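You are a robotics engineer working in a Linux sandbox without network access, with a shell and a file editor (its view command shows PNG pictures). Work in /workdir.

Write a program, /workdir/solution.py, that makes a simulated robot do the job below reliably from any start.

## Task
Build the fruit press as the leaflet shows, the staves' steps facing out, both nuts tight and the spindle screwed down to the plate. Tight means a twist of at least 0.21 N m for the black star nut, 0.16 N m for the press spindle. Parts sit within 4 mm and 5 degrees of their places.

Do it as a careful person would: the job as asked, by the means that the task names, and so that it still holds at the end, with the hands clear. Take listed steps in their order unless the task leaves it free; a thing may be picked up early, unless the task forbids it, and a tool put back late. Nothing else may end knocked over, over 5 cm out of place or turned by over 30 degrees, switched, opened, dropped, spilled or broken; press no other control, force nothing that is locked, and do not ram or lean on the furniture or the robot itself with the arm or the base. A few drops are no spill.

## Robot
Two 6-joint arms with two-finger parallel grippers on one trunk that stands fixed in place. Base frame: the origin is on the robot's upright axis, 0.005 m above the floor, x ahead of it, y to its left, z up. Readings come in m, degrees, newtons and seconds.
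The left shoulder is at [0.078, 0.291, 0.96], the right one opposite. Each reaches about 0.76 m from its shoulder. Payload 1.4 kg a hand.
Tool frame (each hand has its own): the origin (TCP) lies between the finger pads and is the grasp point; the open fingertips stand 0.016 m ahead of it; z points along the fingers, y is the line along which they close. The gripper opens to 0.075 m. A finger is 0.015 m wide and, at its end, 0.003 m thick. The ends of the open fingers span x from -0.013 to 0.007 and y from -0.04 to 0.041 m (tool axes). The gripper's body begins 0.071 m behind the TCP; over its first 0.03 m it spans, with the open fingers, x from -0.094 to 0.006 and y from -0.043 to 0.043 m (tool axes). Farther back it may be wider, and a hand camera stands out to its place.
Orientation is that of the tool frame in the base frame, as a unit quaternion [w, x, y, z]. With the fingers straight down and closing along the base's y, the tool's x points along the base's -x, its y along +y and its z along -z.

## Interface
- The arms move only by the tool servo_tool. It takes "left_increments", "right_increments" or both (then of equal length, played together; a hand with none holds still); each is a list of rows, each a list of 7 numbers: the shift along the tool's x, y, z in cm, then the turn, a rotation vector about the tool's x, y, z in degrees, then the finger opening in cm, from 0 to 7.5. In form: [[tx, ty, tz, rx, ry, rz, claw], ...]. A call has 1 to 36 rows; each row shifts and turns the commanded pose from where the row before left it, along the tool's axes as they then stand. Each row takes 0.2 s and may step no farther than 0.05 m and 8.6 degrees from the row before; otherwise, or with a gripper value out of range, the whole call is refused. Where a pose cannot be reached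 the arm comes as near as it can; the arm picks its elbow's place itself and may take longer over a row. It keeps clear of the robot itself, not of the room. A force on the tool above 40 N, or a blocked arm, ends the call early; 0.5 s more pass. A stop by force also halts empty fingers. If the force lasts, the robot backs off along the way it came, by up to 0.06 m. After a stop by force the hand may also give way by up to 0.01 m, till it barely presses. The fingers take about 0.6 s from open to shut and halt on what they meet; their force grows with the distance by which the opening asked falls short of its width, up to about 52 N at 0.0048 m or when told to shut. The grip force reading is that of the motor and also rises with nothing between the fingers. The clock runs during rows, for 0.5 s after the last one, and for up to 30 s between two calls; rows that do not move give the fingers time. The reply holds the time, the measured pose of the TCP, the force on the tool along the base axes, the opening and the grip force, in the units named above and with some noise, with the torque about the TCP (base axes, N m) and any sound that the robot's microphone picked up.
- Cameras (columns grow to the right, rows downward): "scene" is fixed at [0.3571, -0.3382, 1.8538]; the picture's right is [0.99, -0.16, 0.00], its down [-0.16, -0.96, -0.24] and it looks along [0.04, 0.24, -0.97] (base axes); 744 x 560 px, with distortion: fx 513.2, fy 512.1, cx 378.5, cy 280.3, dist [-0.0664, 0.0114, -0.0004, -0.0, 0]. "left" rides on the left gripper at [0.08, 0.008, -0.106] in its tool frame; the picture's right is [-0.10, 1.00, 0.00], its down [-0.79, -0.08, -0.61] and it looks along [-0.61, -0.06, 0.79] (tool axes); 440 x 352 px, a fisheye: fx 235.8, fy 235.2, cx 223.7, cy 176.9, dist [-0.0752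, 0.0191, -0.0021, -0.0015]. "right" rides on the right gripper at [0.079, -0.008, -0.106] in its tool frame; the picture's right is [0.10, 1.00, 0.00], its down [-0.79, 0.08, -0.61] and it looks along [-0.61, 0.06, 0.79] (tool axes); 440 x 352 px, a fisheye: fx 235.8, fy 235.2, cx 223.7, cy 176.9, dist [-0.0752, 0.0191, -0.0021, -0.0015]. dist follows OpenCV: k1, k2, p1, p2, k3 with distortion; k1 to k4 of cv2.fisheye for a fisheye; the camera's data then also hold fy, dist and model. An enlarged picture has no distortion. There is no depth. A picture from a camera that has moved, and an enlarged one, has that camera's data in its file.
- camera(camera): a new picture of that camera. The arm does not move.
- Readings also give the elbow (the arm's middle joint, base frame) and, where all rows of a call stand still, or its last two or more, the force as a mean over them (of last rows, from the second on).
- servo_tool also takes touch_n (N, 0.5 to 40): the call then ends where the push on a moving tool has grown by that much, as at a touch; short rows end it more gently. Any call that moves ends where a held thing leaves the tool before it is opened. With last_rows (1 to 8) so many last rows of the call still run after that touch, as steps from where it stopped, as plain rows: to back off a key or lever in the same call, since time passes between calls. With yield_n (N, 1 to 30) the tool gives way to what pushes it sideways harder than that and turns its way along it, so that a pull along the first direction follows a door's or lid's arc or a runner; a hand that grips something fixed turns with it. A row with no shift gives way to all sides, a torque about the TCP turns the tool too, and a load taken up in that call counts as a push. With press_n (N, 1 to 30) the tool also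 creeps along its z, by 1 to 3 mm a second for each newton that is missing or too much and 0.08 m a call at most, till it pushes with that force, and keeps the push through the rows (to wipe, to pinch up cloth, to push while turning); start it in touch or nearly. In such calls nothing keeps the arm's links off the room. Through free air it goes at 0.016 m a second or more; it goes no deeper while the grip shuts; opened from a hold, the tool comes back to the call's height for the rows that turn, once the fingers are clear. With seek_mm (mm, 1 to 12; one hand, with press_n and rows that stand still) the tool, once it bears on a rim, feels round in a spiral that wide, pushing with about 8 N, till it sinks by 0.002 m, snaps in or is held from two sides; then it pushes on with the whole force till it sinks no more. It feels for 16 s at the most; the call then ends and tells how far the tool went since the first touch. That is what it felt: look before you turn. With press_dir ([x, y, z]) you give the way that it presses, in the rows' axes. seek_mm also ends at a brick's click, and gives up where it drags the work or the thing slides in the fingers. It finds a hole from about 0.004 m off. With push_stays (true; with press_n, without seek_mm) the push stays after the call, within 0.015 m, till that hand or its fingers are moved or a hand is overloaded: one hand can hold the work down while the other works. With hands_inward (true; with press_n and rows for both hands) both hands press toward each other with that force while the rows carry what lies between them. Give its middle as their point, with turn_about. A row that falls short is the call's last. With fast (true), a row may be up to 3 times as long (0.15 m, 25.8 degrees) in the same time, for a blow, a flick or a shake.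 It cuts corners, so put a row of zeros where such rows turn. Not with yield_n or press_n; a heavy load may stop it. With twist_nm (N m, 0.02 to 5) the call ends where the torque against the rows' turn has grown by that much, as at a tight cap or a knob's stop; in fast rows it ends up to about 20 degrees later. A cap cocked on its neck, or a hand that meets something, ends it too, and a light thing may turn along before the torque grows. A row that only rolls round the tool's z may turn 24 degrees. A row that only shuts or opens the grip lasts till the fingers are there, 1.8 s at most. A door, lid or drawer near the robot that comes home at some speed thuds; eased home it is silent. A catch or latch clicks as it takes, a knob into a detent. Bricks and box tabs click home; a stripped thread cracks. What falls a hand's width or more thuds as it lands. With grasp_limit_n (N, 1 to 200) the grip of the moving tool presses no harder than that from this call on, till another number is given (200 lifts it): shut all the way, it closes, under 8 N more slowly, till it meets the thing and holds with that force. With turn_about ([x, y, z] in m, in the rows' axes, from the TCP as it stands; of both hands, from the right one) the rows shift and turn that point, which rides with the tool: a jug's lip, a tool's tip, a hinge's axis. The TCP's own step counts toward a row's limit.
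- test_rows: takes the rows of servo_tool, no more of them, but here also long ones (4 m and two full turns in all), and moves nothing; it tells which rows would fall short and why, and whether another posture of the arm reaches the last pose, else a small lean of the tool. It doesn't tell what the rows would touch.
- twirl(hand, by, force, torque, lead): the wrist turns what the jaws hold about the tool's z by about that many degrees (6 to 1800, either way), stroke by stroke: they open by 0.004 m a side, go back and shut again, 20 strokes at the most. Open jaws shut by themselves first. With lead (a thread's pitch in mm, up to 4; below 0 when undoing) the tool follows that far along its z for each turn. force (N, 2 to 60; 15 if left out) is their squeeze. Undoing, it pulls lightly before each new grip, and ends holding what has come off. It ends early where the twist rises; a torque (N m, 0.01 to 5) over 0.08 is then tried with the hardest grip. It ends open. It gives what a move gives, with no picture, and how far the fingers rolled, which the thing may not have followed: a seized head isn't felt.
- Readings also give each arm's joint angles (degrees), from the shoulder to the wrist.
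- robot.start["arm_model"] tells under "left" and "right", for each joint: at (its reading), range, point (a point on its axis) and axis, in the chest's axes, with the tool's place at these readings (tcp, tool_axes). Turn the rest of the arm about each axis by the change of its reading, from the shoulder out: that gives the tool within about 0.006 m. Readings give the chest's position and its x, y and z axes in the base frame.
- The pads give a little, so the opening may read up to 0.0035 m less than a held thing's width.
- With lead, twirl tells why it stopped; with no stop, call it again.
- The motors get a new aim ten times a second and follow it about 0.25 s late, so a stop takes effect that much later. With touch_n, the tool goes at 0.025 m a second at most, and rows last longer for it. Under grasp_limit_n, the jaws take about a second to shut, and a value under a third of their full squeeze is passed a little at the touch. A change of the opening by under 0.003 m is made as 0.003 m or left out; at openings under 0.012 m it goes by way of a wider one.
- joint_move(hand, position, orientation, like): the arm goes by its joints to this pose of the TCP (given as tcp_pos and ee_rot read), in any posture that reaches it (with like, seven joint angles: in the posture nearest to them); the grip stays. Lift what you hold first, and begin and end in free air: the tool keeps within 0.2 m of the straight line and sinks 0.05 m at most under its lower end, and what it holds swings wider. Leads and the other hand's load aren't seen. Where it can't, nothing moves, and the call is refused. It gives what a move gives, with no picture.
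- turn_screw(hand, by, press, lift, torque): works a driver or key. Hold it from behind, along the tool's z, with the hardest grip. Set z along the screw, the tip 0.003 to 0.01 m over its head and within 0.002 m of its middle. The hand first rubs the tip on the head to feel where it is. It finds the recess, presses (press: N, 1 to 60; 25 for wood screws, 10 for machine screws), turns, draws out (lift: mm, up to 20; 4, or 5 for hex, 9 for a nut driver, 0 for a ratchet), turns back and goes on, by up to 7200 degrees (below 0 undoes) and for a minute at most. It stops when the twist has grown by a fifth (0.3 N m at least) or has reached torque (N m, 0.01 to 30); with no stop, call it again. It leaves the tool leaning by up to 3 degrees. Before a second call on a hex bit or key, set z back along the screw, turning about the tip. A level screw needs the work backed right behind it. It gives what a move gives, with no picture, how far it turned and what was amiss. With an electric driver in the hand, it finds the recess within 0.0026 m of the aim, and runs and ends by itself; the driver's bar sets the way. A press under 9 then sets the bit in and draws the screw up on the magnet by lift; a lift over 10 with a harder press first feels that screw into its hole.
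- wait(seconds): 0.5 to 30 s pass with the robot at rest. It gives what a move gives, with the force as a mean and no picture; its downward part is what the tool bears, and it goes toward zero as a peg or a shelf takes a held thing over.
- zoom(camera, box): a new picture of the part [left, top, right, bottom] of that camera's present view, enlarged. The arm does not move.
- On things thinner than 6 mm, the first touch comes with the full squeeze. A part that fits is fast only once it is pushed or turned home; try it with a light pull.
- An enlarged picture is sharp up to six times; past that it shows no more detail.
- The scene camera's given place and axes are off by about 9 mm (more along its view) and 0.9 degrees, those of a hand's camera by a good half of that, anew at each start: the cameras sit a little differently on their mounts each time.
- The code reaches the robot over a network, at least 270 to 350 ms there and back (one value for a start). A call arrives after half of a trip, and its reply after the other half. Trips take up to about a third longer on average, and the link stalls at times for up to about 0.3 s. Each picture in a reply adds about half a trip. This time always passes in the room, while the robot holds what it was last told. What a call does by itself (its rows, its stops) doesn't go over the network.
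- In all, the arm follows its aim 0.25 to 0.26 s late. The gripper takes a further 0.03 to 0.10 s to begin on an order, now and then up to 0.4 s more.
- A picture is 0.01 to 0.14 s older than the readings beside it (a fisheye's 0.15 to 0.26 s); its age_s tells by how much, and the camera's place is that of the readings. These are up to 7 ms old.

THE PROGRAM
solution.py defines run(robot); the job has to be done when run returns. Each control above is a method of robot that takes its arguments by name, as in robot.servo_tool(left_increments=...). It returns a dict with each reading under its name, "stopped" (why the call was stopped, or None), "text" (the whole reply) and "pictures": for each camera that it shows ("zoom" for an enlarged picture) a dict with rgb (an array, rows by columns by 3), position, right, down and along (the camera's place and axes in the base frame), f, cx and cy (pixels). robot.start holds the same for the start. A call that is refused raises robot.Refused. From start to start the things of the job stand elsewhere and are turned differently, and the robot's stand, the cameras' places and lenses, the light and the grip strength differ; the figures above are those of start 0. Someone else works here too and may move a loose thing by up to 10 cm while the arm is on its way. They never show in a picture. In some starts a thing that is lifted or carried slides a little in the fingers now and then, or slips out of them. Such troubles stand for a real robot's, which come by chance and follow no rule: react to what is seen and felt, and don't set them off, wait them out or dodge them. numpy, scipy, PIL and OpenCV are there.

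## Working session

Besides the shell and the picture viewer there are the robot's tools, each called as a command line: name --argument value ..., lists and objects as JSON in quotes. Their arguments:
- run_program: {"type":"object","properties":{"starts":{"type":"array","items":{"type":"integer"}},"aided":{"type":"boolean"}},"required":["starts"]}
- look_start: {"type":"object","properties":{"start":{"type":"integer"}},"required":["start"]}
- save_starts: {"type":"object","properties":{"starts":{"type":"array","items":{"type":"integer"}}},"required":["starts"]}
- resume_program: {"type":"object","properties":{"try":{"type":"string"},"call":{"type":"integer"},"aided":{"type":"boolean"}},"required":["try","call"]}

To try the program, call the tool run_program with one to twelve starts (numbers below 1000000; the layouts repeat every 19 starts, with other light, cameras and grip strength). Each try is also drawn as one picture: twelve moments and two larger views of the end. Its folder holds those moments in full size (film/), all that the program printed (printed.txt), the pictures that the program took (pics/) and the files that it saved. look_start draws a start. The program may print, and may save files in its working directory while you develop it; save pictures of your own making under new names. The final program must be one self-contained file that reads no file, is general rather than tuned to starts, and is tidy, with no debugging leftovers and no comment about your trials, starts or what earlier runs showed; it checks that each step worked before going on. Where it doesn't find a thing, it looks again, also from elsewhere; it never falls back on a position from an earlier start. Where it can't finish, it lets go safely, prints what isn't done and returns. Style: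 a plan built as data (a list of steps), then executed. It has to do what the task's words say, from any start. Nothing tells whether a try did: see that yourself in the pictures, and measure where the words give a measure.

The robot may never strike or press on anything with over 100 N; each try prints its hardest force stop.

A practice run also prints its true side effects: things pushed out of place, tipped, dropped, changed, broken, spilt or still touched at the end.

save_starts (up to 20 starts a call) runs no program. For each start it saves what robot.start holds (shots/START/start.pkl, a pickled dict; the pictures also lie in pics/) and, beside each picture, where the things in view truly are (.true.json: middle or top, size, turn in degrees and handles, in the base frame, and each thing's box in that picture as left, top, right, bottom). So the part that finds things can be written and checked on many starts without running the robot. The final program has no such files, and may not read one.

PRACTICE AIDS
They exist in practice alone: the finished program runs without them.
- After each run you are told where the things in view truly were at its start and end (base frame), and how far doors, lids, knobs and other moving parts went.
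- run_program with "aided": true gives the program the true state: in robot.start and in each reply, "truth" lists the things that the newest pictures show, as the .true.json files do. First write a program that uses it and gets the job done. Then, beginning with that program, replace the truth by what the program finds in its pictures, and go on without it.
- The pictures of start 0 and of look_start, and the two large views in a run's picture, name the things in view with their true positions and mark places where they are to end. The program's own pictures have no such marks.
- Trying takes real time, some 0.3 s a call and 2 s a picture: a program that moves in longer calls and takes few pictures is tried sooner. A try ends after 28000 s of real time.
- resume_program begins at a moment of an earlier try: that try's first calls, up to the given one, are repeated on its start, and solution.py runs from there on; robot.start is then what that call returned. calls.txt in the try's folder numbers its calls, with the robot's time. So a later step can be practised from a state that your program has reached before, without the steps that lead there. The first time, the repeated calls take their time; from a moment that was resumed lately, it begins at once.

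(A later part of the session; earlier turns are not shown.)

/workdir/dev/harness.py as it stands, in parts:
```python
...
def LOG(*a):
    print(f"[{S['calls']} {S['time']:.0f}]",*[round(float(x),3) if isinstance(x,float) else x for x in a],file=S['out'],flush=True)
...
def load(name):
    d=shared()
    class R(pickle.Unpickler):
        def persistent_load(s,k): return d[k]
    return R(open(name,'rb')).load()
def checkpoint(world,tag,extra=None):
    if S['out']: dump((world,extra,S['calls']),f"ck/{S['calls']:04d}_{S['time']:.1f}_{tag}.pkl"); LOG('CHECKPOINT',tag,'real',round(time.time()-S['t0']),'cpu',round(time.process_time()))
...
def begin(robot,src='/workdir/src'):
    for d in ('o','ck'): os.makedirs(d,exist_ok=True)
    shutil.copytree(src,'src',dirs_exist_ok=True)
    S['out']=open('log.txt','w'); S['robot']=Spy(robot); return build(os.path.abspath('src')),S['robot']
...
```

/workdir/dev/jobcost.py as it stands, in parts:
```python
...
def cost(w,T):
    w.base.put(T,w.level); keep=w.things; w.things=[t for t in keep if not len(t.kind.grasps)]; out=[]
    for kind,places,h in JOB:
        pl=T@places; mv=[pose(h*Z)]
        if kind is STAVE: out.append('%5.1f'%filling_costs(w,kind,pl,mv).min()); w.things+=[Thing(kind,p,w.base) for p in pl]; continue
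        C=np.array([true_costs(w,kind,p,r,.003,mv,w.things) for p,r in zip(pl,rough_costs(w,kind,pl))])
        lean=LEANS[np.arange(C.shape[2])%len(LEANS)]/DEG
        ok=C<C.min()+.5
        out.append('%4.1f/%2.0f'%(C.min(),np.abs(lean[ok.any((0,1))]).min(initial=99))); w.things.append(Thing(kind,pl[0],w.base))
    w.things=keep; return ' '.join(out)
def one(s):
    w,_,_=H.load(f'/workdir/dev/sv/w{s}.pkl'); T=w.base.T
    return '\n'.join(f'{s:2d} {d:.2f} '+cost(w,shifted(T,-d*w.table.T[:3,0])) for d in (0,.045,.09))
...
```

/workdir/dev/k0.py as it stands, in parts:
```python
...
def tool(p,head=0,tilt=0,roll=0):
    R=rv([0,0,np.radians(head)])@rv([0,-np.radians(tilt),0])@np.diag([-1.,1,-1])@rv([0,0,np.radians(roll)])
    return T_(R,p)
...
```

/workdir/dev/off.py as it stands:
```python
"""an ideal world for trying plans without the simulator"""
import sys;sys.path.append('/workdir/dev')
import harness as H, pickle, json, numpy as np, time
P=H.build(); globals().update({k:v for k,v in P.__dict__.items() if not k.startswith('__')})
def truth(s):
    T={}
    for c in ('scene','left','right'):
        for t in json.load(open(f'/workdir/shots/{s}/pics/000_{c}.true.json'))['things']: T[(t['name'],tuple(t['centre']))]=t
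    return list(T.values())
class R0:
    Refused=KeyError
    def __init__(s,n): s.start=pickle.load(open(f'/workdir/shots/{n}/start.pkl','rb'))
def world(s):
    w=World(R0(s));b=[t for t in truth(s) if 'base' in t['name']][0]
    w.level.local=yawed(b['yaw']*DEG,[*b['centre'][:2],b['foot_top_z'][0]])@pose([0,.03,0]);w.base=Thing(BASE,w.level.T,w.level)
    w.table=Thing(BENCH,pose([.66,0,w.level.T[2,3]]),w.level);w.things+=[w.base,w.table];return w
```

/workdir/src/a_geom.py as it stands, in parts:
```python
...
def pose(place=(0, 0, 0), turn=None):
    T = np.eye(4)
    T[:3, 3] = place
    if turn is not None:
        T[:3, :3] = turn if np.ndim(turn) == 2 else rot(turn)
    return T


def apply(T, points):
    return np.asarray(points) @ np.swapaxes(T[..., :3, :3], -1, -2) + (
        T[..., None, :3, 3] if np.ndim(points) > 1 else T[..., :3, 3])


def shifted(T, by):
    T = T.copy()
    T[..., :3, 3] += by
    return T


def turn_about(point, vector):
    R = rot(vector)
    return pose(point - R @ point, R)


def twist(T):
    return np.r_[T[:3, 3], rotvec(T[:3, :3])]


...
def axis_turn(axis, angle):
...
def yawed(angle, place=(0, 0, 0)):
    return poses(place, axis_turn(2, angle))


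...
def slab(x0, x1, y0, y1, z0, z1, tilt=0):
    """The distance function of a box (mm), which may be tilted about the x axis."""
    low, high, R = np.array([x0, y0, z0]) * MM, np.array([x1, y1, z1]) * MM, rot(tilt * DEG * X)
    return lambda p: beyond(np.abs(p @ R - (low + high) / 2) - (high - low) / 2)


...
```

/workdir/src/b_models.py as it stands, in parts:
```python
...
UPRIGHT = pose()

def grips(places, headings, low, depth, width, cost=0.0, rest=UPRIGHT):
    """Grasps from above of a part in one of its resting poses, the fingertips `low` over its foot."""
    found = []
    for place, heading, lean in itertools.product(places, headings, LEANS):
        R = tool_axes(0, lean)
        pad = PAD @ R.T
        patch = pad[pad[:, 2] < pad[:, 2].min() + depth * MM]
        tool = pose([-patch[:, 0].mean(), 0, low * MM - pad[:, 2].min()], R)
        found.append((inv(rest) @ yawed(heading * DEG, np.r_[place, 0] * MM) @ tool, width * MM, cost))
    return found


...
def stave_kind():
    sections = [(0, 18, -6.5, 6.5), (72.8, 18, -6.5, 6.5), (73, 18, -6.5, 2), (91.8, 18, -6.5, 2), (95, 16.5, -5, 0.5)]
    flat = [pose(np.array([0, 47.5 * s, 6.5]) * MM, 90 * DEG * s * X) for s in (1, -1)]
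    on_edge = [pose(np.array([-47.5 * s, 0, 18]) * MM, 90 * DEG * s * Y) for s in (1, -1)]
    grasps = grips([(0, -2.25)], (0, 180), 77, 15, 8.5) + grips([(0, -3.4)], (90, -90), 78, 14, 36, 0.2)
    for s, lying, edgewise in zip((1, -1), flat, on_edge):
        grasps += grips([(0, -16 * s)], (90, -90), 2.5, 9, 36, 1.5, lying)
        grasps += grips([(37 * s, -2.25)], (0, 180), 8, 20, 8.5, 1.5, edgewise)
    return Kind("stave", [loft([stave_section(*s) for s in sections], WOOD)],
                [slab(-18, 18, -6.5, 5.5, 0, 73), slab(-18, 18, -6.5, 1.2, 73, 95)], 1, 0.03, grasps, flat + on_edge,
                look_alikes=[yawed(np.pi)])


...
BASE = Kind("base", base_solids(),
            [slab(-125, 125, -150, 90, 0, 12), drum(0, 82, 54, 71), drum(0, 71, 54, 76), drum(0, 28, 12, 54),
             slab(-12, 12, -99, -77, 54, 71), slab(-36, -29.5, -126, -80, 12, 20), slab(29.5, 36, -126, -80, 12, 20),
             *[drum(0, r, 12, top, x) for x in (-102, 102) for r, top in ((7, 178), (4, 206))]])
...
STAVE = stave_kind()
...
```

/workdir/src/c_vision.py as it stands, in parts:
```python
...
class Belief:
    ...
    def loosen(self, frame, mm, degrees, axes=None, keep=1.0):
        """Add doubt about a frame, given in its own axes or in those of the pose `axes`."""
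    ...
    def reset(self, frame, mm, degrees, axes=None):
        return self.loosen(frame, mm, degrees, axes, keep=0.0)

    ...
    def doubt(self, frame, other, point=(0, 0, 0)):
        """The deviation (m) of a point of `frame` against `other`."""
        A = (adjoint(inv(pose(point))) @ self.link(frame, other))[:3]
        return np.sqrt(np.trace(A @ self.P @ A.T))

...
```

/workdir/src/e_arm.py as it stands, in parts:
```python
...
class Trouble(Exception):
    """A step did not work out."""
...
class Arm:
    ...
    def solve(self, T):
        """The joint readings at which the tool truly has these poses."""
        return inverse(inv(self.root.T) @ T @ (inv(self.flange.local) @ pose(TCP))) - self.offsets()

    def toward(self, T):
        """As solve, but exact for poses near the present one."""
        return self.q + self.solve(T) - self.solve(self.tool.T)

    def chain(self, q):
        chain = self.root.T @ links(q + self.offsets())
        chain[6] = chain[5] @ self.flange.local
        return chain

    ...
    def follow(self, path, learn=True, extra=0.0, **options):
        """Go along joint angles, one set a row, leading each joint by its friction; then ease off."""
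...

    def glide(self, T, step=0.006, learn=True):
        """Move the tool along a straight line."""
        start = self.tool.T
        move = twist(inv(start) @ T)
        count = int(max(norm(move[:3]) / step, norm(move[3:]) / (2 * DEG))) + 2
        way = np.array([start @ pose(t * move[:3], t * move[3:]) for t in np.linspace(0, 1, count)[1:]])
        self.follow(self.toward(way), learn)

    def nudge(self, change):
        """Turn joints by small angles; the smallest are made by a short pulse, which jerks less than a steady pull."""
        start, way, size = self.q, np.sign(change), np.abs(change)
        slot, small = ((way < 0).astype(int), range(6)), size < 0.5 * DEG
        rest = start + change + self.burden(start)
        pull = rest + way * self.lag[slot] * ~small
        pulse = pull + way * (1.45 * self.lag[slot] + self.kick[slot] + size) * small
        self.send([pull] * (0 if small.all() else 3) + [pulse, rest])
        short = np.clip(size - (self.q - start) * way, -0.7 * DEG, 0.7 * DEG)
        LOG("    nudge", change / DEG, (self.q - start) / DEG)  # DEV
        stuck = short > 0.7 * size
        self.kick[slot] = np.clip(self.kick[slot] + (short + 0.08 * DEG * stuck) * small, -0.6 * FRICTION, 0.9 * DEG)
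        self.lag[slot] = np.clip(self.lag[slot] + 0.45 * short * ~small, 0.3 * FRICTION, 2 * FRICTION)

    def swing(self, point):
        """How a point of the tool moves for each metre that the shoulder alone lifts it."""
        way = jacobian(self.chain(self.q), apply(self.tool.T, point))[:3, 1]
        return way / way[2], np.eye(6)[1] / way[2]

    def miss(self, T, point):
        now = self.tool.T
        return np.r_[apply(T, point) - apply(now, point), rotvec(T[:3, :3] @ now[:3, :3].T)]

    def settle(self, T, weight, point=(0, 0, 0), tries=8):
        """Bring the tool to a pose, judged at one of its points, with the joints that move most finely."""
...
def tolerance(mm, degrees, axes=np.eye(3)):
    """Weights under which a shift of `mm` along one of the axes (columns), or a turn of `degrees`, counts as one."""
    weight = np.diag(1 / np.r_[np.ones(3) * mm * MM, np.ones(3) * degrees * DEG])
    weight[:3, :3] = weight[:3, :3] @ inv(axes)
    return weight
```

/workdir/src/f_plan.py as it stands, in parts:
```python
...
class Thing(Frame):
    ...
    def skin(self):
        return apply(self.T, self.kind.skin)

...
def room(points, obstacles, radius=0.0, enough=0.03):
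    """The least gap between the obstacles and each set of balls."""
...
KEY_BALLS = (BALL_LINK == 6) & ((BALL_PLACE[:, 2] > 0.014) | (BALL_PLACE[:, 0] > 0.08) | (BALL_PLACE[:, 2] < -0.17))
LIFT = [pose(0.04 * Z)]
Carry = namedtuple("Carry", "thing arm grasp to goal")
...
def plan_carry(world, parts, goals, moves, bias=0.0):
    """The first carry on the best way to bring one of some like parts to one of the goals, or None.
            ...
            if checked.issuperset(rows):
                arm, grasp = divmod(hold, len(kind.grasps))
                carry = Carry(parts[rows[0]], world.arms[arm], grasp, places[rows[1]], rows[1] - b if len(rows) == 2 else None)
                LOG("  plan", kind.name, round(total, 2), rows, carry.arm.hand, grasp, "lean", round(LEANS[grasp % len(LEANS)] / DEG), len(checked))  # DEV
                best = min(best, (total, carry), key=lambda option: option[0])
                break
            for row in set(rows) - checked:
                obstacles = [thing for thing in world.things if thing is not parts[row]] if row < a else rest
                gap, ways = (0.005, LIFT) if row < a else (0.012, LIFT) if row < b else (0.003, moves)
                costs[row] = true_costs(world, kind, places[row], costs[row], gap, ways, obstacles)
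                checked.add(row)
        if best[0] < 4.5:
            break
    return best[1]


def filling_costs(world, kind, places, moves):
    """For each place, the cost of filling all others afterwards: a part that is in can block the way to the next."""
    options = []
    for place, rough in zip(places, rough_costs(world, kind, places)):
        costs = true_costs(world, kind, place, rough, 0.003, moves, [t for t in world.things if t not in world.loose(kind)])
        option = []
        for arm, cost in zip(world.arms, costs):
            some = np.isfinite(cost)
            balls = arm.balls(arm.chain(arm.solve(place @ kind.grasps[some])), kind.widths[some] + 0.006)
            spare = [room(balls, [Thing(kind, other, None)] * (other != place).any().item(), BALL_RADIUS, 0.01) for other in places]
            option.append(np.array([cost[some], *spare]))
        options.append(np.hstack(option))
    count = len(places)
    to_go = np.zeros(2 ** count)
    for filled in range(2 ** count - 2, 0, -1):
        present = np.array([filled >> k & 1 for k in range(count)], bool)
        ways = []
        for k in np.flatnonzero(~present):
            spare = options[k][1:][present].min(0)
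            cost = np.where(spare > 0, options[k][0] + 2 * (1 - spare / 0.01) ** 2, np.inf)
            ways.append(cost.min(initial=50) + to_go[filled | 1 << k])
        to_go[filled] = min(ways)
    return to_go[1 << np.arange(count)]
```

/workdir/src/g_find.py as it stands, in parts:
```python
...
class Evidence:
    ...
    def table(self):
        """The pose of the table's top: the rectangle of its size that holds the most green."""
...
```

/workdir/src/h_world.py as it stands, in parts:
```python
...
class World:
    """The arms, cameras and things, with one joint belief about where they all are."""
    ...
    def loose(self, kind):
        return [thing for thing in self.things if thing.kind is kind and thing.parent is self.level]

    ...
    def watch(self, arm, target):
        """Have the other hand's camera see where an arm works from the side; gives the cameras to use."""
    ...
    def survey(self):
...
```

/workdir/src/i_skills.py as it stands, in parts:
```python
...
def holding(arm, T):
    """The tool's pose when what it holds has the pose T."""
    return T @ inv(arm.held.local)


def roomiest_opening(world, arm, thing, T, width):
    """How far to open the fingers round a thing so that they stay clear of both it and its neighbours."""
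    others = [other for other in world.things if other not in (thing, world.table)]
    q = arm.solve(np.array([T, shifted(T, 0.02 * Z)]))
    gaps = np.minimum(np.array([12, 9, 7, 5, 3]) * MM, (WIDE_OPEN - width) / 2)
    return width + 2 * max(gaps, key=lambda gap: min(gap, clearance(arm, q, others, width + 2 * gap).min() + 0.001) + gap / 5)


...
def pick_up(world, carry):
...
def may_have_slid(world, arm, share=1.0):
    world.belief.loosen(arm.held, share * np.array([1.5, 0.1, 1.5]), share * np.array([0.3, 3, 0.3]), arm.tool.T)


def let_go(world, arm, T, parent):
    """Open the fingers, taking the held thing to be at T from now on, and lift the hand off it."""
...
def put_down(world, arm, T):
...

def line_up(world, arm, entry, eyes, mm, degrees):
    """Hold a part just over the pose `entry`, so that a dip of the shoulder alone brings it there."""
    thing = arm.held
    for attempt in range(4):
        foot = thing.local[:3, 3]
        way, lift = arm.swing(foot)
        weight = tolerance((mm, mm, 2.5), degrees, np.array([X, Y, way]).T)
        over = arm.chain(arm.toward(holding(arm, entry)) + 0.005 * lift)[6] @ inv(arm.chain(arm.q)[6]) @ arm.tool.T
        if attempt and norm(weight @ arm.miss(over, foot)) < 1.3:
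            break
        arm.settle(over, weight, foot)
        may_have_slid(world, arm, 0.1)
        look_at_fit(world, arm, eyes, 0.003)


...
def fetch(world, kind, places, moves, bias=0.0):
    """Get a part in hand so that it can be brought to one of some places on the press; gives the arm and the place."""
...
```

```bash
cd /workdir && python - <<'E'
p='src/b_models.py';s=open(p).read()
s=s.replace("def grips(places, headings, low, depth, width, cost=0.0, rest=UPRIGHT):","def grips(places, headings, low, depth, width, cost=0.0, rest=UPRIGHT, short=0):")
s=s.replace("pose([-patch[:, 0].mean(), 0,","pose([-patch[:, 0].mean() - short * MM, 0,")
s=s.replace("(90, -90), 78, 14, 36, 0.2)","(90, -90), 78, 14, 36, 0.2, short=4)")
s=s.replace("[slab(-18, 18, -6.5, 5.5, 0, 73), slab(-18, 18, -6.5, 1.2, 73, 95)]","[slab(-18, 18, -6.5, 5.5, 0, 73), slab(-18, 18, -6.5, 1.2, 73, 94)]")
open(p,'w').write(s)
p='src/f_plan.py';s=open(p).read()
s=s.replace("LIFT = [pose(0.04 * Z)]","LIFT, LEAST_GAP = [pose(0.04 * Z)], 0.0012")
s=s.replace("(0.003, moves)","(LEAST_GAP, moves)").replace("rough, 0.003, moves","rough, LEAST_GAP, moves").replace("kind.widths[some] + 0.006","kind.widths[some] + 2 * LEAST_GAP")
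open(p,'w').write(s)
p='src/i_skills.py';s=open(p).read()
s=s.replace("[12, 9, 7, 5, 3]","[12, 9, 7, 5, 3, 1.8]")
open(p,'w').write(s)
E
cd dev; sed -i 's/r,\.003,mv/r,LEAST_GAP,mv/' jobcost.py; cat > t.py <<'E'
from off import *
from multiprocessing import Pool
def one(s):
    w,_,_=H.load(f'/workdir/dev/sv/w{s}.pkl'); T=w.base.T; o=f'{s:2d}'; al=w.things
    w.things=[t for t in al if not len(t.kind.grasps)]
    for d,e,y in ((0,0,0),(.025,0,0),(.048,0,0),(.04,-.028,0),(.04,.028,0),(.08,0,0),(.11,0,0),(0,0,15),(0,0,-15)):
        w.base.put(shifted(T,-d*w.table.T[:3,0]+e*w.table.T[:3,1])@turn_about(-.03*Y,y*DEG*Z),w.level)
        inway=[t.kind.name[0] for t in al[3:] if room(t.skin(),[w.base])<.004]
        o+=' %4.0f%-6s'%(filling_costs(w,STAVE,w.base.T@POCKETS,[pose(.041*Z)]).min(),''.join(inway))
    return o+' edge %.2f'%(apply(inv(w.table.T)@T,BASE.mesh.points)[:,0].min()+.36)
for o in Pool(2).map(one,range(19)): print(o)
E
time python t.py
```

```text
 0    2t         2ts        2ts        2ts        1tss       0tsnn      0tssnn     2ts        2t      edge 0.12
 1    4t         3tnn       2tcnn      3tcn       2tbcnn     2tcnn      2tccnn     5t         3t      edge 0.15
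 2    2t         2t         1tc        2tc        0tc        0tscn      0tscnn     2t         1t      edge 0.13
 3    2t         2t         1t         2t         2t         0tn        0tcnn      2t         1t      edge 0.15
 4    2t         2t         1tcnn      1tc        1tn        0tscnn     0tscnn     2t         0t      edge 0.12
 5  101t         5t         3tsn       5tn        3t         3tsn       2tscn     53t       101t      edge 0.15
 6    0t         0tc        0tssc      0tc        0tsc       0tsssc     0tsssc     0t         0tc     edge 0.12
 7    0t         0tcnn      0tcnn      0tcnn      0trcnn     0tsscnn    0tsscnn    0tn        0tc     edge 0.13
 8    0t         0t         0t         0ts        0ts        0tscn      0tscn      0t         1t      edge 0.17
 9    2t         2ts        2tssc      2tsc       2tssc      0tcsscn    0tcsscn    2t         1t      edge 0.12
10    2t         2t         2tn        2tp        2tss       2tcnn      1tcnn      2t         2t      edge 0.15
11    3t         2tn        2tscnn     2tscn      2tsscnn    2tscnn     1tscnn     3ts        2t      edge 0.12
12    0t         0ts        0tssc      0tsc       0tsc       0tsscn     0tssscn    0t         0t      edge 0.14
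13   53t         5t         4t         6t         3ts        2ts        1tssnn    53t       101t      edge 0.15
14    3t         2tsc       2tssc      2tsc       2tsc       2tsscn     2tsscnn    2t         3tc     edge 0.15
15    0t         0tn        0tscn      0tpscn     0tsn       0tscn      0tsscnn    0tn        0t      edge 0.13
16    3t         2t         2tsn       2tps       2tsn       1tscn      0tcscn     3t         2t      edge 0.14
17    2t         1t         0tc        1t         0tr        0tscn      0tscnn     2t         0t      edge 0.14
18    3t         2tsn       2tscn      2tpscn     2tscn      1tscnn     0tscnn     2tps       2t      edge 0.12
real	0m15.274s
user	0m28.142s
sys	0m0.124s
```

resume_program --try "015_start0" --call 72 --aided true

```text
start 0: the program ran to its end; ended at 350 s after 124 calls; force stops 0; side effects: none; picture: runs/017_start0/film.png
truly, at the start (base frame, m): fruit press base middle [0.561, -0.039, 0.839], turned -84.0 degrees; white juice cup middle [0.406, -0.288, 0.752], turned 168.0 degrees; oak stave middle [0.403, 0.362, 0.783], turned 146.0 degrees; oak stave middle [0.39, 0.087, 0.783], turned 12.0 degrees; oak stave middle [0.331, 0.073, 0.783], turned -130.0 degrees; oak stave middle [0.322, 0.203, 0.783], turned 155.0 degrees; oak stave middle [0.534, 0.353, 0.783], turned -41.0 degrees; oak stave middle [0.493, 0.198, 0.783], turned 101.0 degrees; oak stave middle [0.403, 0.036, 0.783], turned -81.0 degrees; oak stave middle [0.317, 0.252, 0.783], turned 161.0 degrees; wide black hoop middle [0.594, 0.218, 0.743], turned -90.0 degrees; narrow steel hoop middle [0.665, -0.31, 0.743], turned -81.0 degrees; oak pressing plate middle [0.509, -0.286, 0.783], turned 98.0 degrees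; red crossbar middle [0.592, -0.483, 0.746], turned 177.0 degrees; black star nut middle [0.381, -0.16, 0.743], turned -113.0 degrees; black star nut middle [0.374, -0.089, 0.743], turned 11.0 degrees
truly, at the end (base frame, m): fruit press base middle [0.561, -0.039, 0.839], turned -84.0 degrees; white juice cup middle [0.406, -0.288, 0.752], turned 168.0 degrees; oak stave middle [0.403, 0.362, 0.783], turned 146.0 degrees; oak stave middle [0.649, -0.029, 0.845], turned -84.0 degrees; oak stave middle [0.331, 0.073, 0.783], turned -130.0 degrees; oak stave middle [0.322, 0.203, 0.783], turned 155.0 degrees; oak stave middle [0.636, -0.072, 0.845], turned -131.0 degrees; oak stave middle [0.493, 0.198, 0.783], turned 101.0 degrees; oak stave middle [0.627, 0.009, 0.845], turned -37.0 degrees; oak stave middle [0.317, 0.252, 0.783], turned 161.0 degrees; wide black hoop middle [0.594, 0.218, 0.743], turned -90.0 degrees; narrow steel hoop middle [0.665, -0.31, 0.743], turned -81.0 degrees; oak pressing plate middle [0.509, -0.286, 0.783], turned 98.0 degrees; red crossbar middle [0.592, -0.483, 0.746], turned 177.0 degrees; black star nut middle [0.381, -0.16, 0.743], turned -113.0 degrees; black star nut middle [0.374, -0.089, 0.743], turned 11.0 degrees
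```

```bash
cd /workdir && grep -v "cand\|nudge" runs/017_start0/log.txt | sed 's/np.int64//g; s/  */ /g' | cut -c1-130 | head -110; ls runs/017_start0/o | tr '\n' ' '
```

```text
[72 118] plan stave 2.34 [(0), (15)] left 52 lean 60 4
[76 142] fit 2 (0.81, 330)
[76 142] truth stave [ 0.2 0.6 -0.6] yaw 0.3 tilt 0.0 0 true z 0
[76 142] settle [ 0.43 0.3 -9.45 0.28 -0.02 -0.1 ] 1.203
[77 145] settle [ 0.82 0.61 0.35 0.2 -0.79 -0.07] 0.53
[79 147] fit 1 (0.84, 300)
[79 147] settle [ 0.32 0.88 -2.36 0.29 0.4 0.14] 1.579
[80 150] settle [ 0.94 -1.3 -2.18 0.4 0.28 -0.11] 1.842
[81 151] settle [ 0.52 -0.68 -1.14 0.88 0.14 0.31] 1.072
[82 153] gripped stave 36.0 35.2
[85 156] fit 2 (0.84, 293)
[85 156] truth stave [ 0.4 1.2 -0.2] yaw 1.0 tilt 1.5 1 true z 28
[85 156] in hand [ 7.48 -0.03 5.47 0. 0.65 0.11]
[87 168] watch inf [(np.float64(1.3148472434037815), (50))] 0.299 0.258
[90 168] fit 3 (0.77, 582) (0.74, 429)
[90 168] seen [ 40.29 39.47 104.92 0.31 0.23 -45.04] 0.45
[90 168] truth stave [ 0. -0.5 -1.6] yaw 0.3 tilt 0.4 0 true z 106
[91 172] settle [-0.79 0.82 -8.25 -0.03 0.18 -0.08] 3.412
[92 174] settle [-0.61 -0.47 -3.36 -0.25 -0.16 -0.14] 1.829
[93 175] settle [-0.78 -0.26 -2.87 -0.14 -0.2 -0.18] 1.504
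[94 176] settle [ 0.64 1.79 -0.89 0.11 -0.63 -0.35] 2.736
[95 178] settle [ 1.35 -0.11 0.09 -0.32 -0.65 -0.25] 1.981
[96 179] settle [-0.91 -0.64 -1.38 -0.39 -0.1 -0.03] 1.615
[97 180] settle [-0.52 0.15 -1.33 -0.08 -0.34 -0.24] 0.738
[100 180] fit 3 (0.74, 582) (0.71, 430)
[100 180] seen [ 43.02 42.17 82.41 0.02 -0.1 -44.78] 0.388
[100 180] truth stave [ 0.3 0.3 -2.1] yaw 0.6 tilt 0.1 0 true z 84
[100 180] settle [-0.09 1.43 -1.37 -0.12 -0.37 -0.23] 1.925
[101 184] settle [-0.05 0.89 -1.23 -0.44 -0.2 -0.02] 1.237
[102 185] settle [-0.44 0.68 -1.22 -0.53 -0.16 -0.13] 1.036
[105 185] fit 3 (0.74, 576) (0.72, 432)
[105 185] seen [ 42.25 42.55 82.31 0.13 0.38 -44.9 ] 0.348
[105 185] truth stave [ 0.4 -0.3 -1.2] yaw 0.5 tilt 0.4 0 true z 84
[106 190] dipped [-0.28 -0.44 14.47 -0.7 0.24 0.1 ]
[107 192] pushed [0.62 3.99 0.84 1. 0.33 0.07]
[110 192] fit 3 (0.69, 462) (0.72, 461)
[110 192] seen [ 41.67 41.51 60.65 -1.2 0.83 -44.95] 0.955
[110 192] truth stave [ 0.2 -0.4 -1.9] yaw 0.4 tilt 1.4 1 true z 62
[113 200] CHECKPOINT stave real 160 cpu 19
[113 200] plan stave 3.47 [(5), (8)] right 51 lean 54 3
[118 214] fit 2 (0.78, 298)
[118 214] truth stave [ 0.5 0.2 -0.5] yaw 0.3 tilt 0.0 0 true z 0
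[118 214] settle [ 4.98 -1.66 -3.52 0.68 -0.68 -0.21] 1.87
[119 217] settle [ 0.19 -2.8 -4.56 -0.22 -0.03 0.09] 1.101
[120 218] settle [ 1.48 -1.95 1.44 0.35 -0.51 0.06] 0.893
[122 221] fit 1 (0.83, 252)
[122 221] settle [ 0.61 0.49 0.18 -0.26 0.03 0.19] 0.492
[123 223] gripped stave 36.0 35.2
[126 226] fit 2 (0.83, 224)
[126 226] truth stave [-0.2 0.1 0.2] yaw 0.0 tilt 0.3 0 true z 38
[126 226] in hand [-0.22 -0.07 0.08 -0.09 -0.01 0.08]
[128 240] watch inf [(np.float64(1.3287641697349883), (66))] 0.299 0.28
[131 240] fit 3 (0.77, 444) (0.75, 345)
[131 240] seen [-34.59 41.38 100.75 -0.72 -0.17 44.19] 0.545
[131 240] truth stave [ 0.4 0.6 -1.8] yaw -0.5 tilt 0.7 1 true z 102
[132 244] settle [-1.78 3.13 -7.03 0.18 0.04 0.51] 6.062
[133 246] settle [-1.03 -2.35 -8.65 -0.57 0.23 -0.32] 4.291
[134 248] settle [-0.04 -0.46 -0.27 -0.04 -0.38 0.06] 0.679
[137 248] fit 3 (0.71, 466) (0.71, 326)
[137 248] seen [-42.06 42.66 80.85 0.07 0.13 44.97] 0.457
[137 248] truth stave [ 0.4 0.7 -1.7] yaw 0.3 tilt 0.1 0 true z 82
[138 252] dipped [-0.67 -0.47 11.46 -0.65 0.51 -0.05]
[139 255] pushed [ 1.17 2.25 0.81 0.55 0.06 -0.01]
[142 255] fit 3 (0.71, 376) (0.7, 408)
[142 255] seen [-41.4 42.13 60.17 -0.72 -0.18 44.95] 1.0
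[142 255] truth stave [ 0.4 0.5 -2.3] yaw 0.3 tilt 0.7 1 true z 62
[145 262] CHECKPOINT stave real 222 cpu 23
[145 262] plan stave 1.92 [(3), (6)] right 51 lean 54 2
[150 275] fit 2 (0.79, 247)
[150 275] truth stave [-0.7 1.5 -0.5] yaw 0.3 tilt 0.0 0 true z 0
[150 275] settle [-2.01 3.46 -8.91 0.07 0.29 0.96] 1.788
[151 278] settle [ 0.97 0.17 3.63 0.1 -0.29 0.16] 0.544
[153 280] fit 1 (0.85, 262)
[153 280] settle [ 0.74 0.38 -1.06 0.15 -0.33 0.11] 0.932
[154 283] gripped stave 36.0 35.2
[157 286] fit 2 (0.8, 206)
[157 286] truth stave [-1.6 2. -0.3] yaw 0.2 tilt 0.5 0 true z 39
[157 286] in hand [ 1.07 -0.01 0.47 0.5 -0.53 -0.62]
[161 308] watch inf [(np.float64(1.559559933740155), (2))] 0.3 0.096
[164 308] fit 3 (0.75, 390) (0.73, 341)
[164 308] seen [-2.25 52.83 99.83 -1.68 0.4 0.69] 0.51
[164 308] truth stave [ 0.3 0.1 -1.7] yaw -0.0 tilt 1.7 2 true z 101
[165 311] settle [ 1.58 -0.36 -3.59 0.01 -0.3 0.18] 3.557
[166 313] settle [ 1.02 -0.28 -2.34 0.09 -0.12 0.05] 2.309
[167 314] settle [ 0.84 1.84 1.37 0.38 -0.14 -0.05] 2.62
[168 316] settle [ 0.48 1.96 1.21 0.14 -0.14 0.21] 2.686
[169 318] settle [ 0.63 0.89 1.03 -0.45 -0.2 0.63] 1.434
[170 319] settle [ 2.25 0.42 3.75 -0.6 -0.43 0.79] 2.743
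[171 320] settle [ 2.85 -0.5 4.99 -0.17 -0.14 0.21] 3.677
[172 322] settle [ 0.96 0.2 2.81 -0.1 0.42 0.02] 1.314
[175 322] fit 3 (0.72, 393) (0.67, 324)
[175 322] seen [ 0.41 58.67 77.82 0.72 0.23 -0.25] 0.453
[175 322] truth stave [ 0.4 1.1 -0.7] yaw 0.1 tilt 0.8 1 true z 79
[175 322] settle [ 0.77 0.85 3.38 -0.09 0.29 0.22] 1.532
[176 325] settle [ 1.82 0.93 4.83 -0.23 0.08 0.38] 2.357
[177 327] settle [ 0.83 1.23 1.81 -0.36 0.31 0.44] 1.813
[178 328] settle [0.46 2.4 1.83 0.05 0.37 0.12] 3.226
[179 329] settle [ 0.88 1.03 2.23 -0.26 0.2 -0.22] 1.572
[180 330] settle [ 0.34 0.95 0.72 -0.48 0.34 -0.07] 1.366
[181 332] settle [-0.17 -0.41 0.33 -0.81 0.48 0.08] 0.963
[184 332] fit 3 (0.76, 386) (0.68, 308)
[184 332] seen [-1.21 58.99 80.91 0.91 0.98 -0.15] 0.483
[184 332] truth stave [ 0.5 -0.9 -1.6] yaw 0.2 tilt 1.3 1 true z 82
[184 332] settle [ 0.62 -0.77 0.26 -0.86 0.4 0.13] 1.545
[185 335] settle [ 0.24 0.45 0.12 -0.5 0.44 -0.1 ] 0.821
[188 335] fit 3 (0.76, 386) (0.68, 314)
[188 335] seen [-0.26 58.97 81.01 0.87 0.65 0.06] 0.439
[188 335] truth stave [ 0.6 -0.6 -1.5] yaw -0.6 tilt 1.1 1 true z 82
[189 340] dipped [ 1.14 -0.63 13.94 0.33 0.36 -0.04]
[190 342] pushed [-0.47 0.5 1.07 0.28 0.02 -0.02]
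0076_001.jpg 0079_002.jpg 0085_003.jpg 0090_004.jpg 0100_005.jpg 0105_006.jpg 0110_007.jpg 0118_008.jpg 0122_009.jpg 0126_010.jpg 0131_011.jpg 0137_012.jpg 0142_013.jpg 0150_014.jpg 0153_015.jpg 0157_016.jpg 0164_017.jpg 0175_018.jpg 0184_019.jpg 0188_020.jpg 0193_021.jpg 
```

View /workdir/runs/017_start0/o/0188_020.jpg

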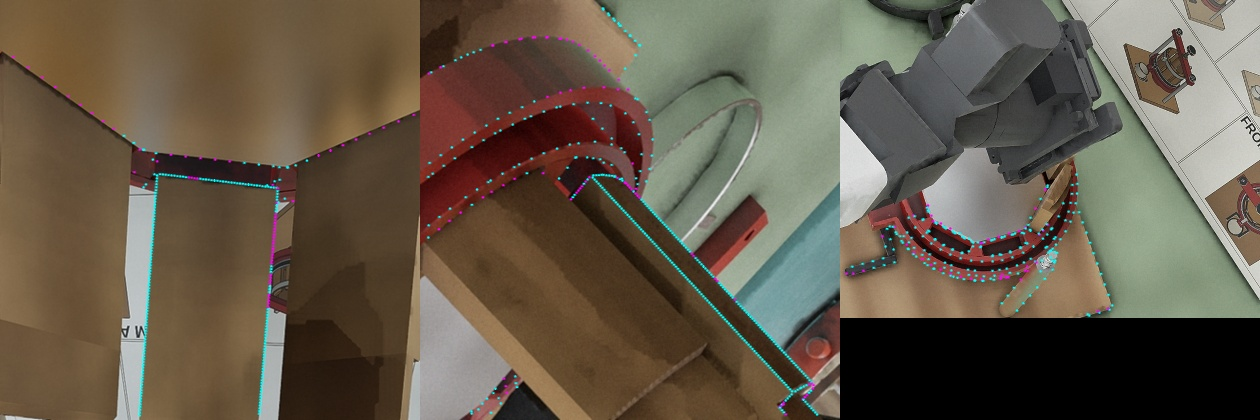

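```bash
cd /workdir && python - <<'E'
p='src/e_arm.py';s=open(p).read()
a=s.index("    def glide(self");b=s.index("    def nudge(self")
s=s[:a]+'''    def glide(self, T, step=0.006, learn=True, circle=0.0):
        """Move the tool along a straight line, or in level circles round that line."""
        start = self.tool.T
        move = twist(inv(start) @ T)
        t = np.linspace(0, 1, int(max(norm(move[:3]) / step, norm(move[3:]) / (2 * DEG), 28 * (circle > 0))) + 2)[1:]
        way = np.array([start @ pose(k * move[:3], k * move[3:]) for k in (np.minimum(3 * t, 1) if circle else t)])
        aside = axis_turn(2, 5 * np.pi * t)[:, 0] * circle * np.minimum(1.6 * np.sin(np.pi * t), 1)[:, None]
        self.follow(self.toward(shifted(way, aside)), learn)

'''+s[b:]
open(p,'w').write(s)

p='src/i_skills.py';s=open(p).read()
a=s.index("def line_up(");
s=s[:a]+'''def fetch(world, kind, places, shifts, bias=0.0):
    """Get a part in hand so that it can be brought to one of some places on the press; gives the arm and the place."""
    moves = [pose(world.base.T[:3, :3] @ shift) for shift in shifts]
    for _ in range(6):
        carry = plan_carry(world, world.loose(kind), world.base.T @ places, moves, bias)
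        if carry is None:
            raise Trouble(f"no hand can bring the {kind.name} to its place")
        pick_up(world, carry)
        if carry.goal is not None:
            return carry.arm, places[carry.goal]
        put_down(world, carry.arm, carry.to)
    raise Trouble(f"the {kind.name} does not come to hand")


class Fitting:
    """A held part on its way into its place on the press, watched by all cameras."""

    def __init__(self, world, arm, place, shift):
        self.world, self.arm, self.thing, self.place = world, arm, arm.held, place
        world.move(arm, arm.solve(self.tool_at(shift)))
        self.eyes = world.watch(arm, self.thing.T[:3, 3] - 0.02 * Z)
        world.belief.loosen(world.base, (0.3, 0.3, 0), (0, 0, 0.1))
        self.look(0.008)

    def tool_at(self, shift):
        return holding(self.arm, self.world.base.T @ shifted(self.place, shift))

    def off(self):
        return twist(inv(self.world.base.T @ self.place) @ self.thing.T)

    def look(self, reach, slide=1.0):
        thing, world = self.thing, self.world
        if self.arm.held:
            may_have_slid(world, self.arm, slide)
        near = np.vstack([thing.kind.skin * (1.1, 1.1, 0.9), thing.kind.skin - 0.025 * Z, 0.045 * np.array([X, Y, -X, -Y])])
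        regions = [near[near[:, 0] * side > 0.03] for side in (-1, 1)] if thing.kind is BAR else [near]
        if world.look(self.eyes, [thing, world.base], reach, 3, [apply(thing.T, points) for points in regions]) < POOR_FIT:
            raise Trouble(f"the {thing.kind.name} is not where it should be")
        LOG("  seen", self.off() / np.repeat([MM, DEG], 3), world.belief.doubt(thing, world.base) / MM)  # DEV
        COMPARE(world, [thing])  # DEV

    def line_up(self, height, mm, degrees):
        """Hold the part just over a height, so that a dip of the shoulder alone brings it there in line."""
        arm = self.arm
        arm.glide(self.tool_at((height + 0.008) * Z))
        for attempt in range(4):
            foot = self.thing.local[:3, 3]
            way, lift = arm.swing(foot)
            weight = tolerance((mm, mm, 2.5), degrees, np.array([X, Y, way]).T)
            over = arm.chain(arm.toward(self.tool_at(height * Z)) + 0.005 * lift)[6] @ inv(arm.chain(arm.q)[6]) @ arm.tool.T
            if attempt and norm(weight @ arm.miss(over, foot)) < 1.5:
                break
            arm.settle(over, weight, foot)
            self.look(0.003, 0.1)

    def dip(self, height):
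        """Lower the part to a height with the shoulder alone, which keeps it from wandering."""
        for extra in (0.002, 0.006):
            if self.off()[2] > height + 0.002:
                lift = self.arm.swing(self.thing.local[:3, 3])[1]
                self.arm.follow(self.arm.q - np.linspace(0.002, self.off()[2] - height + extra, 7)[:, None] * lift, learn=False)
                LOG("  dipped", self.off() / np.repeat([MM, DEG], 3))  # DEV

    def work_down(self, height):
        """Lower the part to a height, circling a little where it catches; gives whether it got there."""
        caught = 0
        while caught < 4:
            before = self.off()[2]
            self.arm.glide(self.tool_at(max(before - 0.02, height - 0.006 - 0.002 * caught) * Z), 0.003, False, 0.0018 * caught)
            LOG("  pushed", caught, self.off() / np.repeat([MM, DEG], 3))  # DEV
            self.look(0.006)
            if self.off()[2] < height + 0.0028:
                return True
            caught = caught + 1 if self.off()[2] > before - 0.005 else 0
        return False

    def lower(self, gates, degrees, end=0.0):
        """Bring the part down through some narrow gates, each a height and the play there (mm)."""
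        for _ in range(5):
            for height, mm in gates:
                self.line_up(height * MM, mm, degrees)
                self.dip(max((height - 7) * MM, end))
            if self.work_down(end):
                return
            self.arm.glide(self.tool_at((gates[0][0] + 15) * MM * Z), 0.004, False)
            self.look(0.008)
        raise Trouble(f"the {self.thing.kind.name} does not go into its place")

    def leave(self):
        """Let go of the part, and see that it stays in its place."""
        world, thing = self.world, self.thing
        let_go(world, self.arm, world.base.T @ self.place @ pose(self.off()[:3] * (1, 1, 0), self.off()[5] * Z), world.base)
        world.belief.reset(thing, 1, (1, 1, 2))
        self.look(0.005)


def insert(world, step, places, bias=0.0):
    over = (step.gates[0][0] + 25) * MM * Z
    fitting = Fitting(world, *fetch(world, step.kind, places, [over], bias), over)
    fitting.lower(step.gates, step.degrees)
    fitting.leave()


def insert_stave(world, step, places):
    costs = filling_costs(world, STAVE, world.base.T @ places, LIFT)
    insert(world, step, places, costs - costs.min())


def slide_in(world, step, places):
    """Set the part down before its place and push it in."""
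    before, over = -0.024 * Y, 0.04 * Z - 0.024 * Y
    fitting = Fitting(world, *fetch(world, step.kind, places, [before, over]), over)
    arm = fitting.arm
    arm.glide(fitting.tool_at(before + 0.006 * Z))
    arm.settle(fitting.tool_at(before + 0.003 * Z), tolerance(2, 2), fitting.thing.local[:3, 3])
    for push in (0.002, 0.004, 0.006, 0.008):
        arm.glide(fitting.tool_at(push * (Y - Z)), 0.003, learn=False)
        fitting.look(0.005)
        if norm(fitting.off()[:3]) < 0.0028:
            break
    fitting.leave()
'''
open(p,'w').write(s)
E
cat > src/z_main.py <<'E'


# ---------------------------------------------------------------- the job

Step = namedtuple("Step", "what kind places skill gates degrees torque", defaults=((), 1.5, 0))


def turned(count, *place, first=0):
    """Poses at a place on the press (mm), evenly turned."""
    return yawed((first + np.arange(count) * 360 / count) * DEG, np.array(place) * MM)


POCKETS = turned(8, 0, 0, 0) @ pose(np.array([0, 58.5, 60]) * MM)
PLAN = [
    Step("the cup under the spout", CUP, turned(24, 0, -116, 12.2), slide_in),
    *[Step(f"stave {k + 1} in its pocket", STAVE, POCKETS, insert_stave, [(16, 0.7)]) for k in range(8)],
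    Step("the black hoop round the staves' feet", BLACK_HOOP, turned(2, 0, 0, 76, first=90), insert, [(79, 2), (57, 0.9)]),
    Step("the steel hoop on the staves' steps", STEEL_HOOP, turned(2, 0, 0, 133, first=90), insert, [(22, 1.3)]),
    Step("the plate in the basket", PLATE, turned(24, 0, 0, 76), insert, [(79, 1.3)]),
    Step("the crossbar on the posts", BAR, turned(2, 0, 0, 178), insert, [(27, 0.7)], (1, 1, 0.4)),
]


def free_of(world, step):
    taken = [thing.local[:3, 3] for thing in world.things if thing.kind is step.kind and thing.parent is world.base]
    return np.array([T for T in step.places if all(norm(place - T[:3, 3]) > 0.03 for place in taken)])
E
cat > solution.py <<'E'
import sys;sys.path.append('/workdir/dev')
import harness as H, traceback
def run(robot):
    P,r=H.begin(robot)
    w=P.World(r)
    try:
        w.survey()
        for k,step in enumerate(P.PLAN):
            step.skill(w,step,P.free_of(w,step)); H.checkpoint(w,f'step{k}')
    except Exception as e:
        H.LOG(traceback.format_exc()); H.checkpoint(w,'crash'); print('CRASH',repr(e))
E
cat > dev/plans.py <<'E'
"""walk through the plan with ideal moves"""
from off import *
from multiprocessing import Pool
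P.LOG=lambda *a:None
def one(s):
    w,_,_=H.load(f'/workdir/dev/sv/w{s}.pkl'); o=f'{s:2d}'; t=time.time()
    extra=[Step('',NUT,np.vstack([turned(24,x,0,194) for x in(-102,102)]),None,[(11,1)])]*2+[Step('',SPINDLE,turned(24,0,0,172),None,[(28,1)])]
    for step in PLAN[:13]+extra:
        pl=free_of(w,step); k=step.kind; bias=0
        sh=[-.024*Y,.04*Z-.024*Y] if k is CUP else [(step.gates[0][0]+25)*MM*Z]
        if k is STAVE: bias=filling_costs(w,k,w.base.T@pl,LIFT); bias-=bias.min()
        o+=' '+(k.name[:2] if k is not STAVE else '')+':'
        if not w.loose(k): o+='?'; continue
        for _ in range(5):
            c=plan_carry(w,w.loose(k),w.base.T@pl,[pose(w.base.T[:3,:3]@x) for x in sh],bias)
            if c is None:
                th=min(w.loose(k),key=lambda x:min(norm((x.T-a.root.T)[:2,3]) for a in w.arms))
                o+='FAIL%.2f'%min(norm((th.T-a.root.T)[:2,3]) for a in w.arms); th.put(w.base.T@pl[np.argmin(bias)],w.base); break
            o+=c.arm.hand[0]+'%d'%round(LEANS[c.grasp%len(LEANS)]/DEG)
            c.thing.put(c.to,w.level if c.goal is None else w.base)
            if c.goal is not None: break
    return o+' %.0fs'%(time.time()-t)
for o in Pool(2).map(one,[int(a) for a in sys.argv[1:]] or range(19),1): print(o)
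E
cd dev && time python plans.py
```

```text
 0 cu:r36 :l60 :r54 :r54 :r42 :l48 :l54 :l36 :l42 bl:l24r42 st:r30r36 pl:r54 cr:r42 nu:l42 nu:r42 sp:r12 4s
 1 cu:r42 :r66 :r60 :r54 :l72 :l36r48 :l12r66 :l6r66 :FAIL0.74 bl:l30l72 st:r42r42 pl:r66 cr:l84 nu:r60 nu:r60 sp:FAIL0.62 5s
 2 cu:r42 :l48 :r48 :l66 :r66 :l54 :l36 :l-24l60 :l-6r36 bl:l42 st:r30r36 pl:l72 cr:l60 nu:r36 nu:l42 sp:r12 4s
 3 cu:l48 :r36 :r54 :r48 :r48 :r30 :l72 :l12r42 :l18r36 bl:l30r42 st:r36 pl:r42 cr:r42 nu:r36 nu:r48 sp:r12 3s
 4 cu:r12 :l54 :r36 :r48 :l48 :r72 :l-24r36 :l24r60 :l6r48 bl:l42 st:r48r30 pl:r48 cr:r48 nu:r66 nu:r36 sp:r12 4s
 5 cu:r42 :l60 :r72 :l60 :l54 :l30l72 :FAIL0.39 :FAIL0.40 :FAIL0.54 bl:FAIL0.71 st:FAIL0.65 pl:l72 cr:l78 nu:r66 nu:l60 sp:r12 4s
 6 cu:r12 :r12 :r18 :r18 :r18 :r30 :r72 :l54r18 :l54r12 bl:FAIL0.73 st:r36 pl:r42 cr:FAIL0.15 nu:r72 nu:r30 sp:r6 3s
 7 cu:r36 :r24 :r42 :l72 :r42 :l66r48 :FAIL0.70 :FAIL0.75 :FAIL0.79 bl:FAIL0.75 st:r42 pl:r42 cr:FAIL0.11 nu:l72 nu:r24 sp:r-18r12 4s
 8 cu:r42 :l60 :r42 :l66 :l84 :r66 :l72r36 :FAIL0.66 :FAIL0.79 bl:FAIL0.84 st:r42 pl:r36 cr:FAIL0.17 nu:l72 nu:r42 sp:r36r12 3s
 9 cu:r42 :r54 :l54 :r54 :l48 :l66 :r66 :l60 :l18r36 bl:l30r42 st:r36 pl:l66 cr:l60 nu:r36 nu:r66 sp:r12 3s
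10 cu:r42 :r54 :r66 :r36 :r48 :r60 :r42 :l0r66 :l48r60 bl:l48r42 st:r42 pl:r48 cr:r48 nu:r42 nu:l60 sp:r12 3s
11 cu:r42 :r42 :r54 :r66 :r54 :l72 :l60 :l12r60 :FAIL0.71 bl:l36l66 st:r48r42 pl:r54 cr:r48 nu:l78 nu:r72 sp:FAIL0.52 5s
12 cu:l30 :l66 :r18 :r36 :l60 :r42 :l54r18 :l24r24 :FAIL0.68 bl:FAIL0.87 st:r18 pl:r36 cr:FAIL0.14 nu:r18 nu:l72 sp:FAIL0.24 3s
13 cu:l30 :l66 :l72 :l66 :r78 :l18r78 :l54 :FAIL0.34 :FAIL0.72 bl:l30l60 st:FAIL0.72 pl:l72 cr:l72 nu:l78 nu:r78 sp:FAIL0.68 4s
14 cu:r42 :l72 :r60 :r48 :l60 :l72 :l60 :l54 :l-18r60 bl:l42l54 st:r36r36 pl:r60 cr:r54 nu:r60 nu:l72 sp:r72r12 4s
15 cu:l18 :l54 :r36 :r54 :l54 :l66 :l72 :l72 :l66r18 bl:FAIL0.74 st:r30 pl:l66 cr:? nu:l60 nu:l66 sp:r-12r12 3s
16 cu:r42 :r42 :r60 :r54 :r66 :l72 :l60 :l-6r48 :FAIL0.56 bl:l48l60 st:r30 pl:r54 cr:r48 nu:l72 nu:r42 sp:r12 5s
17 cu:r12 :r36 :r60 :r60 :r48 :r30 :l54 :l48 :FAIL0.72 bl:l24r42 st:r42 pl:l72 cr:r42 nu:r30 nu:l54 sp:r6 3s
18 cu:r36 :r48 :r42 :l60 :l60 :r60 :l-18r60 :l0r36 :FAIL0.75 bl:l36l60 st:r30r42 pl:r54 cr:r48 nu:r42 nu:r66 sp:FAIL0.43 6s
real	0m40.433s
user	1m9.599s
sys	0m2.786s
```

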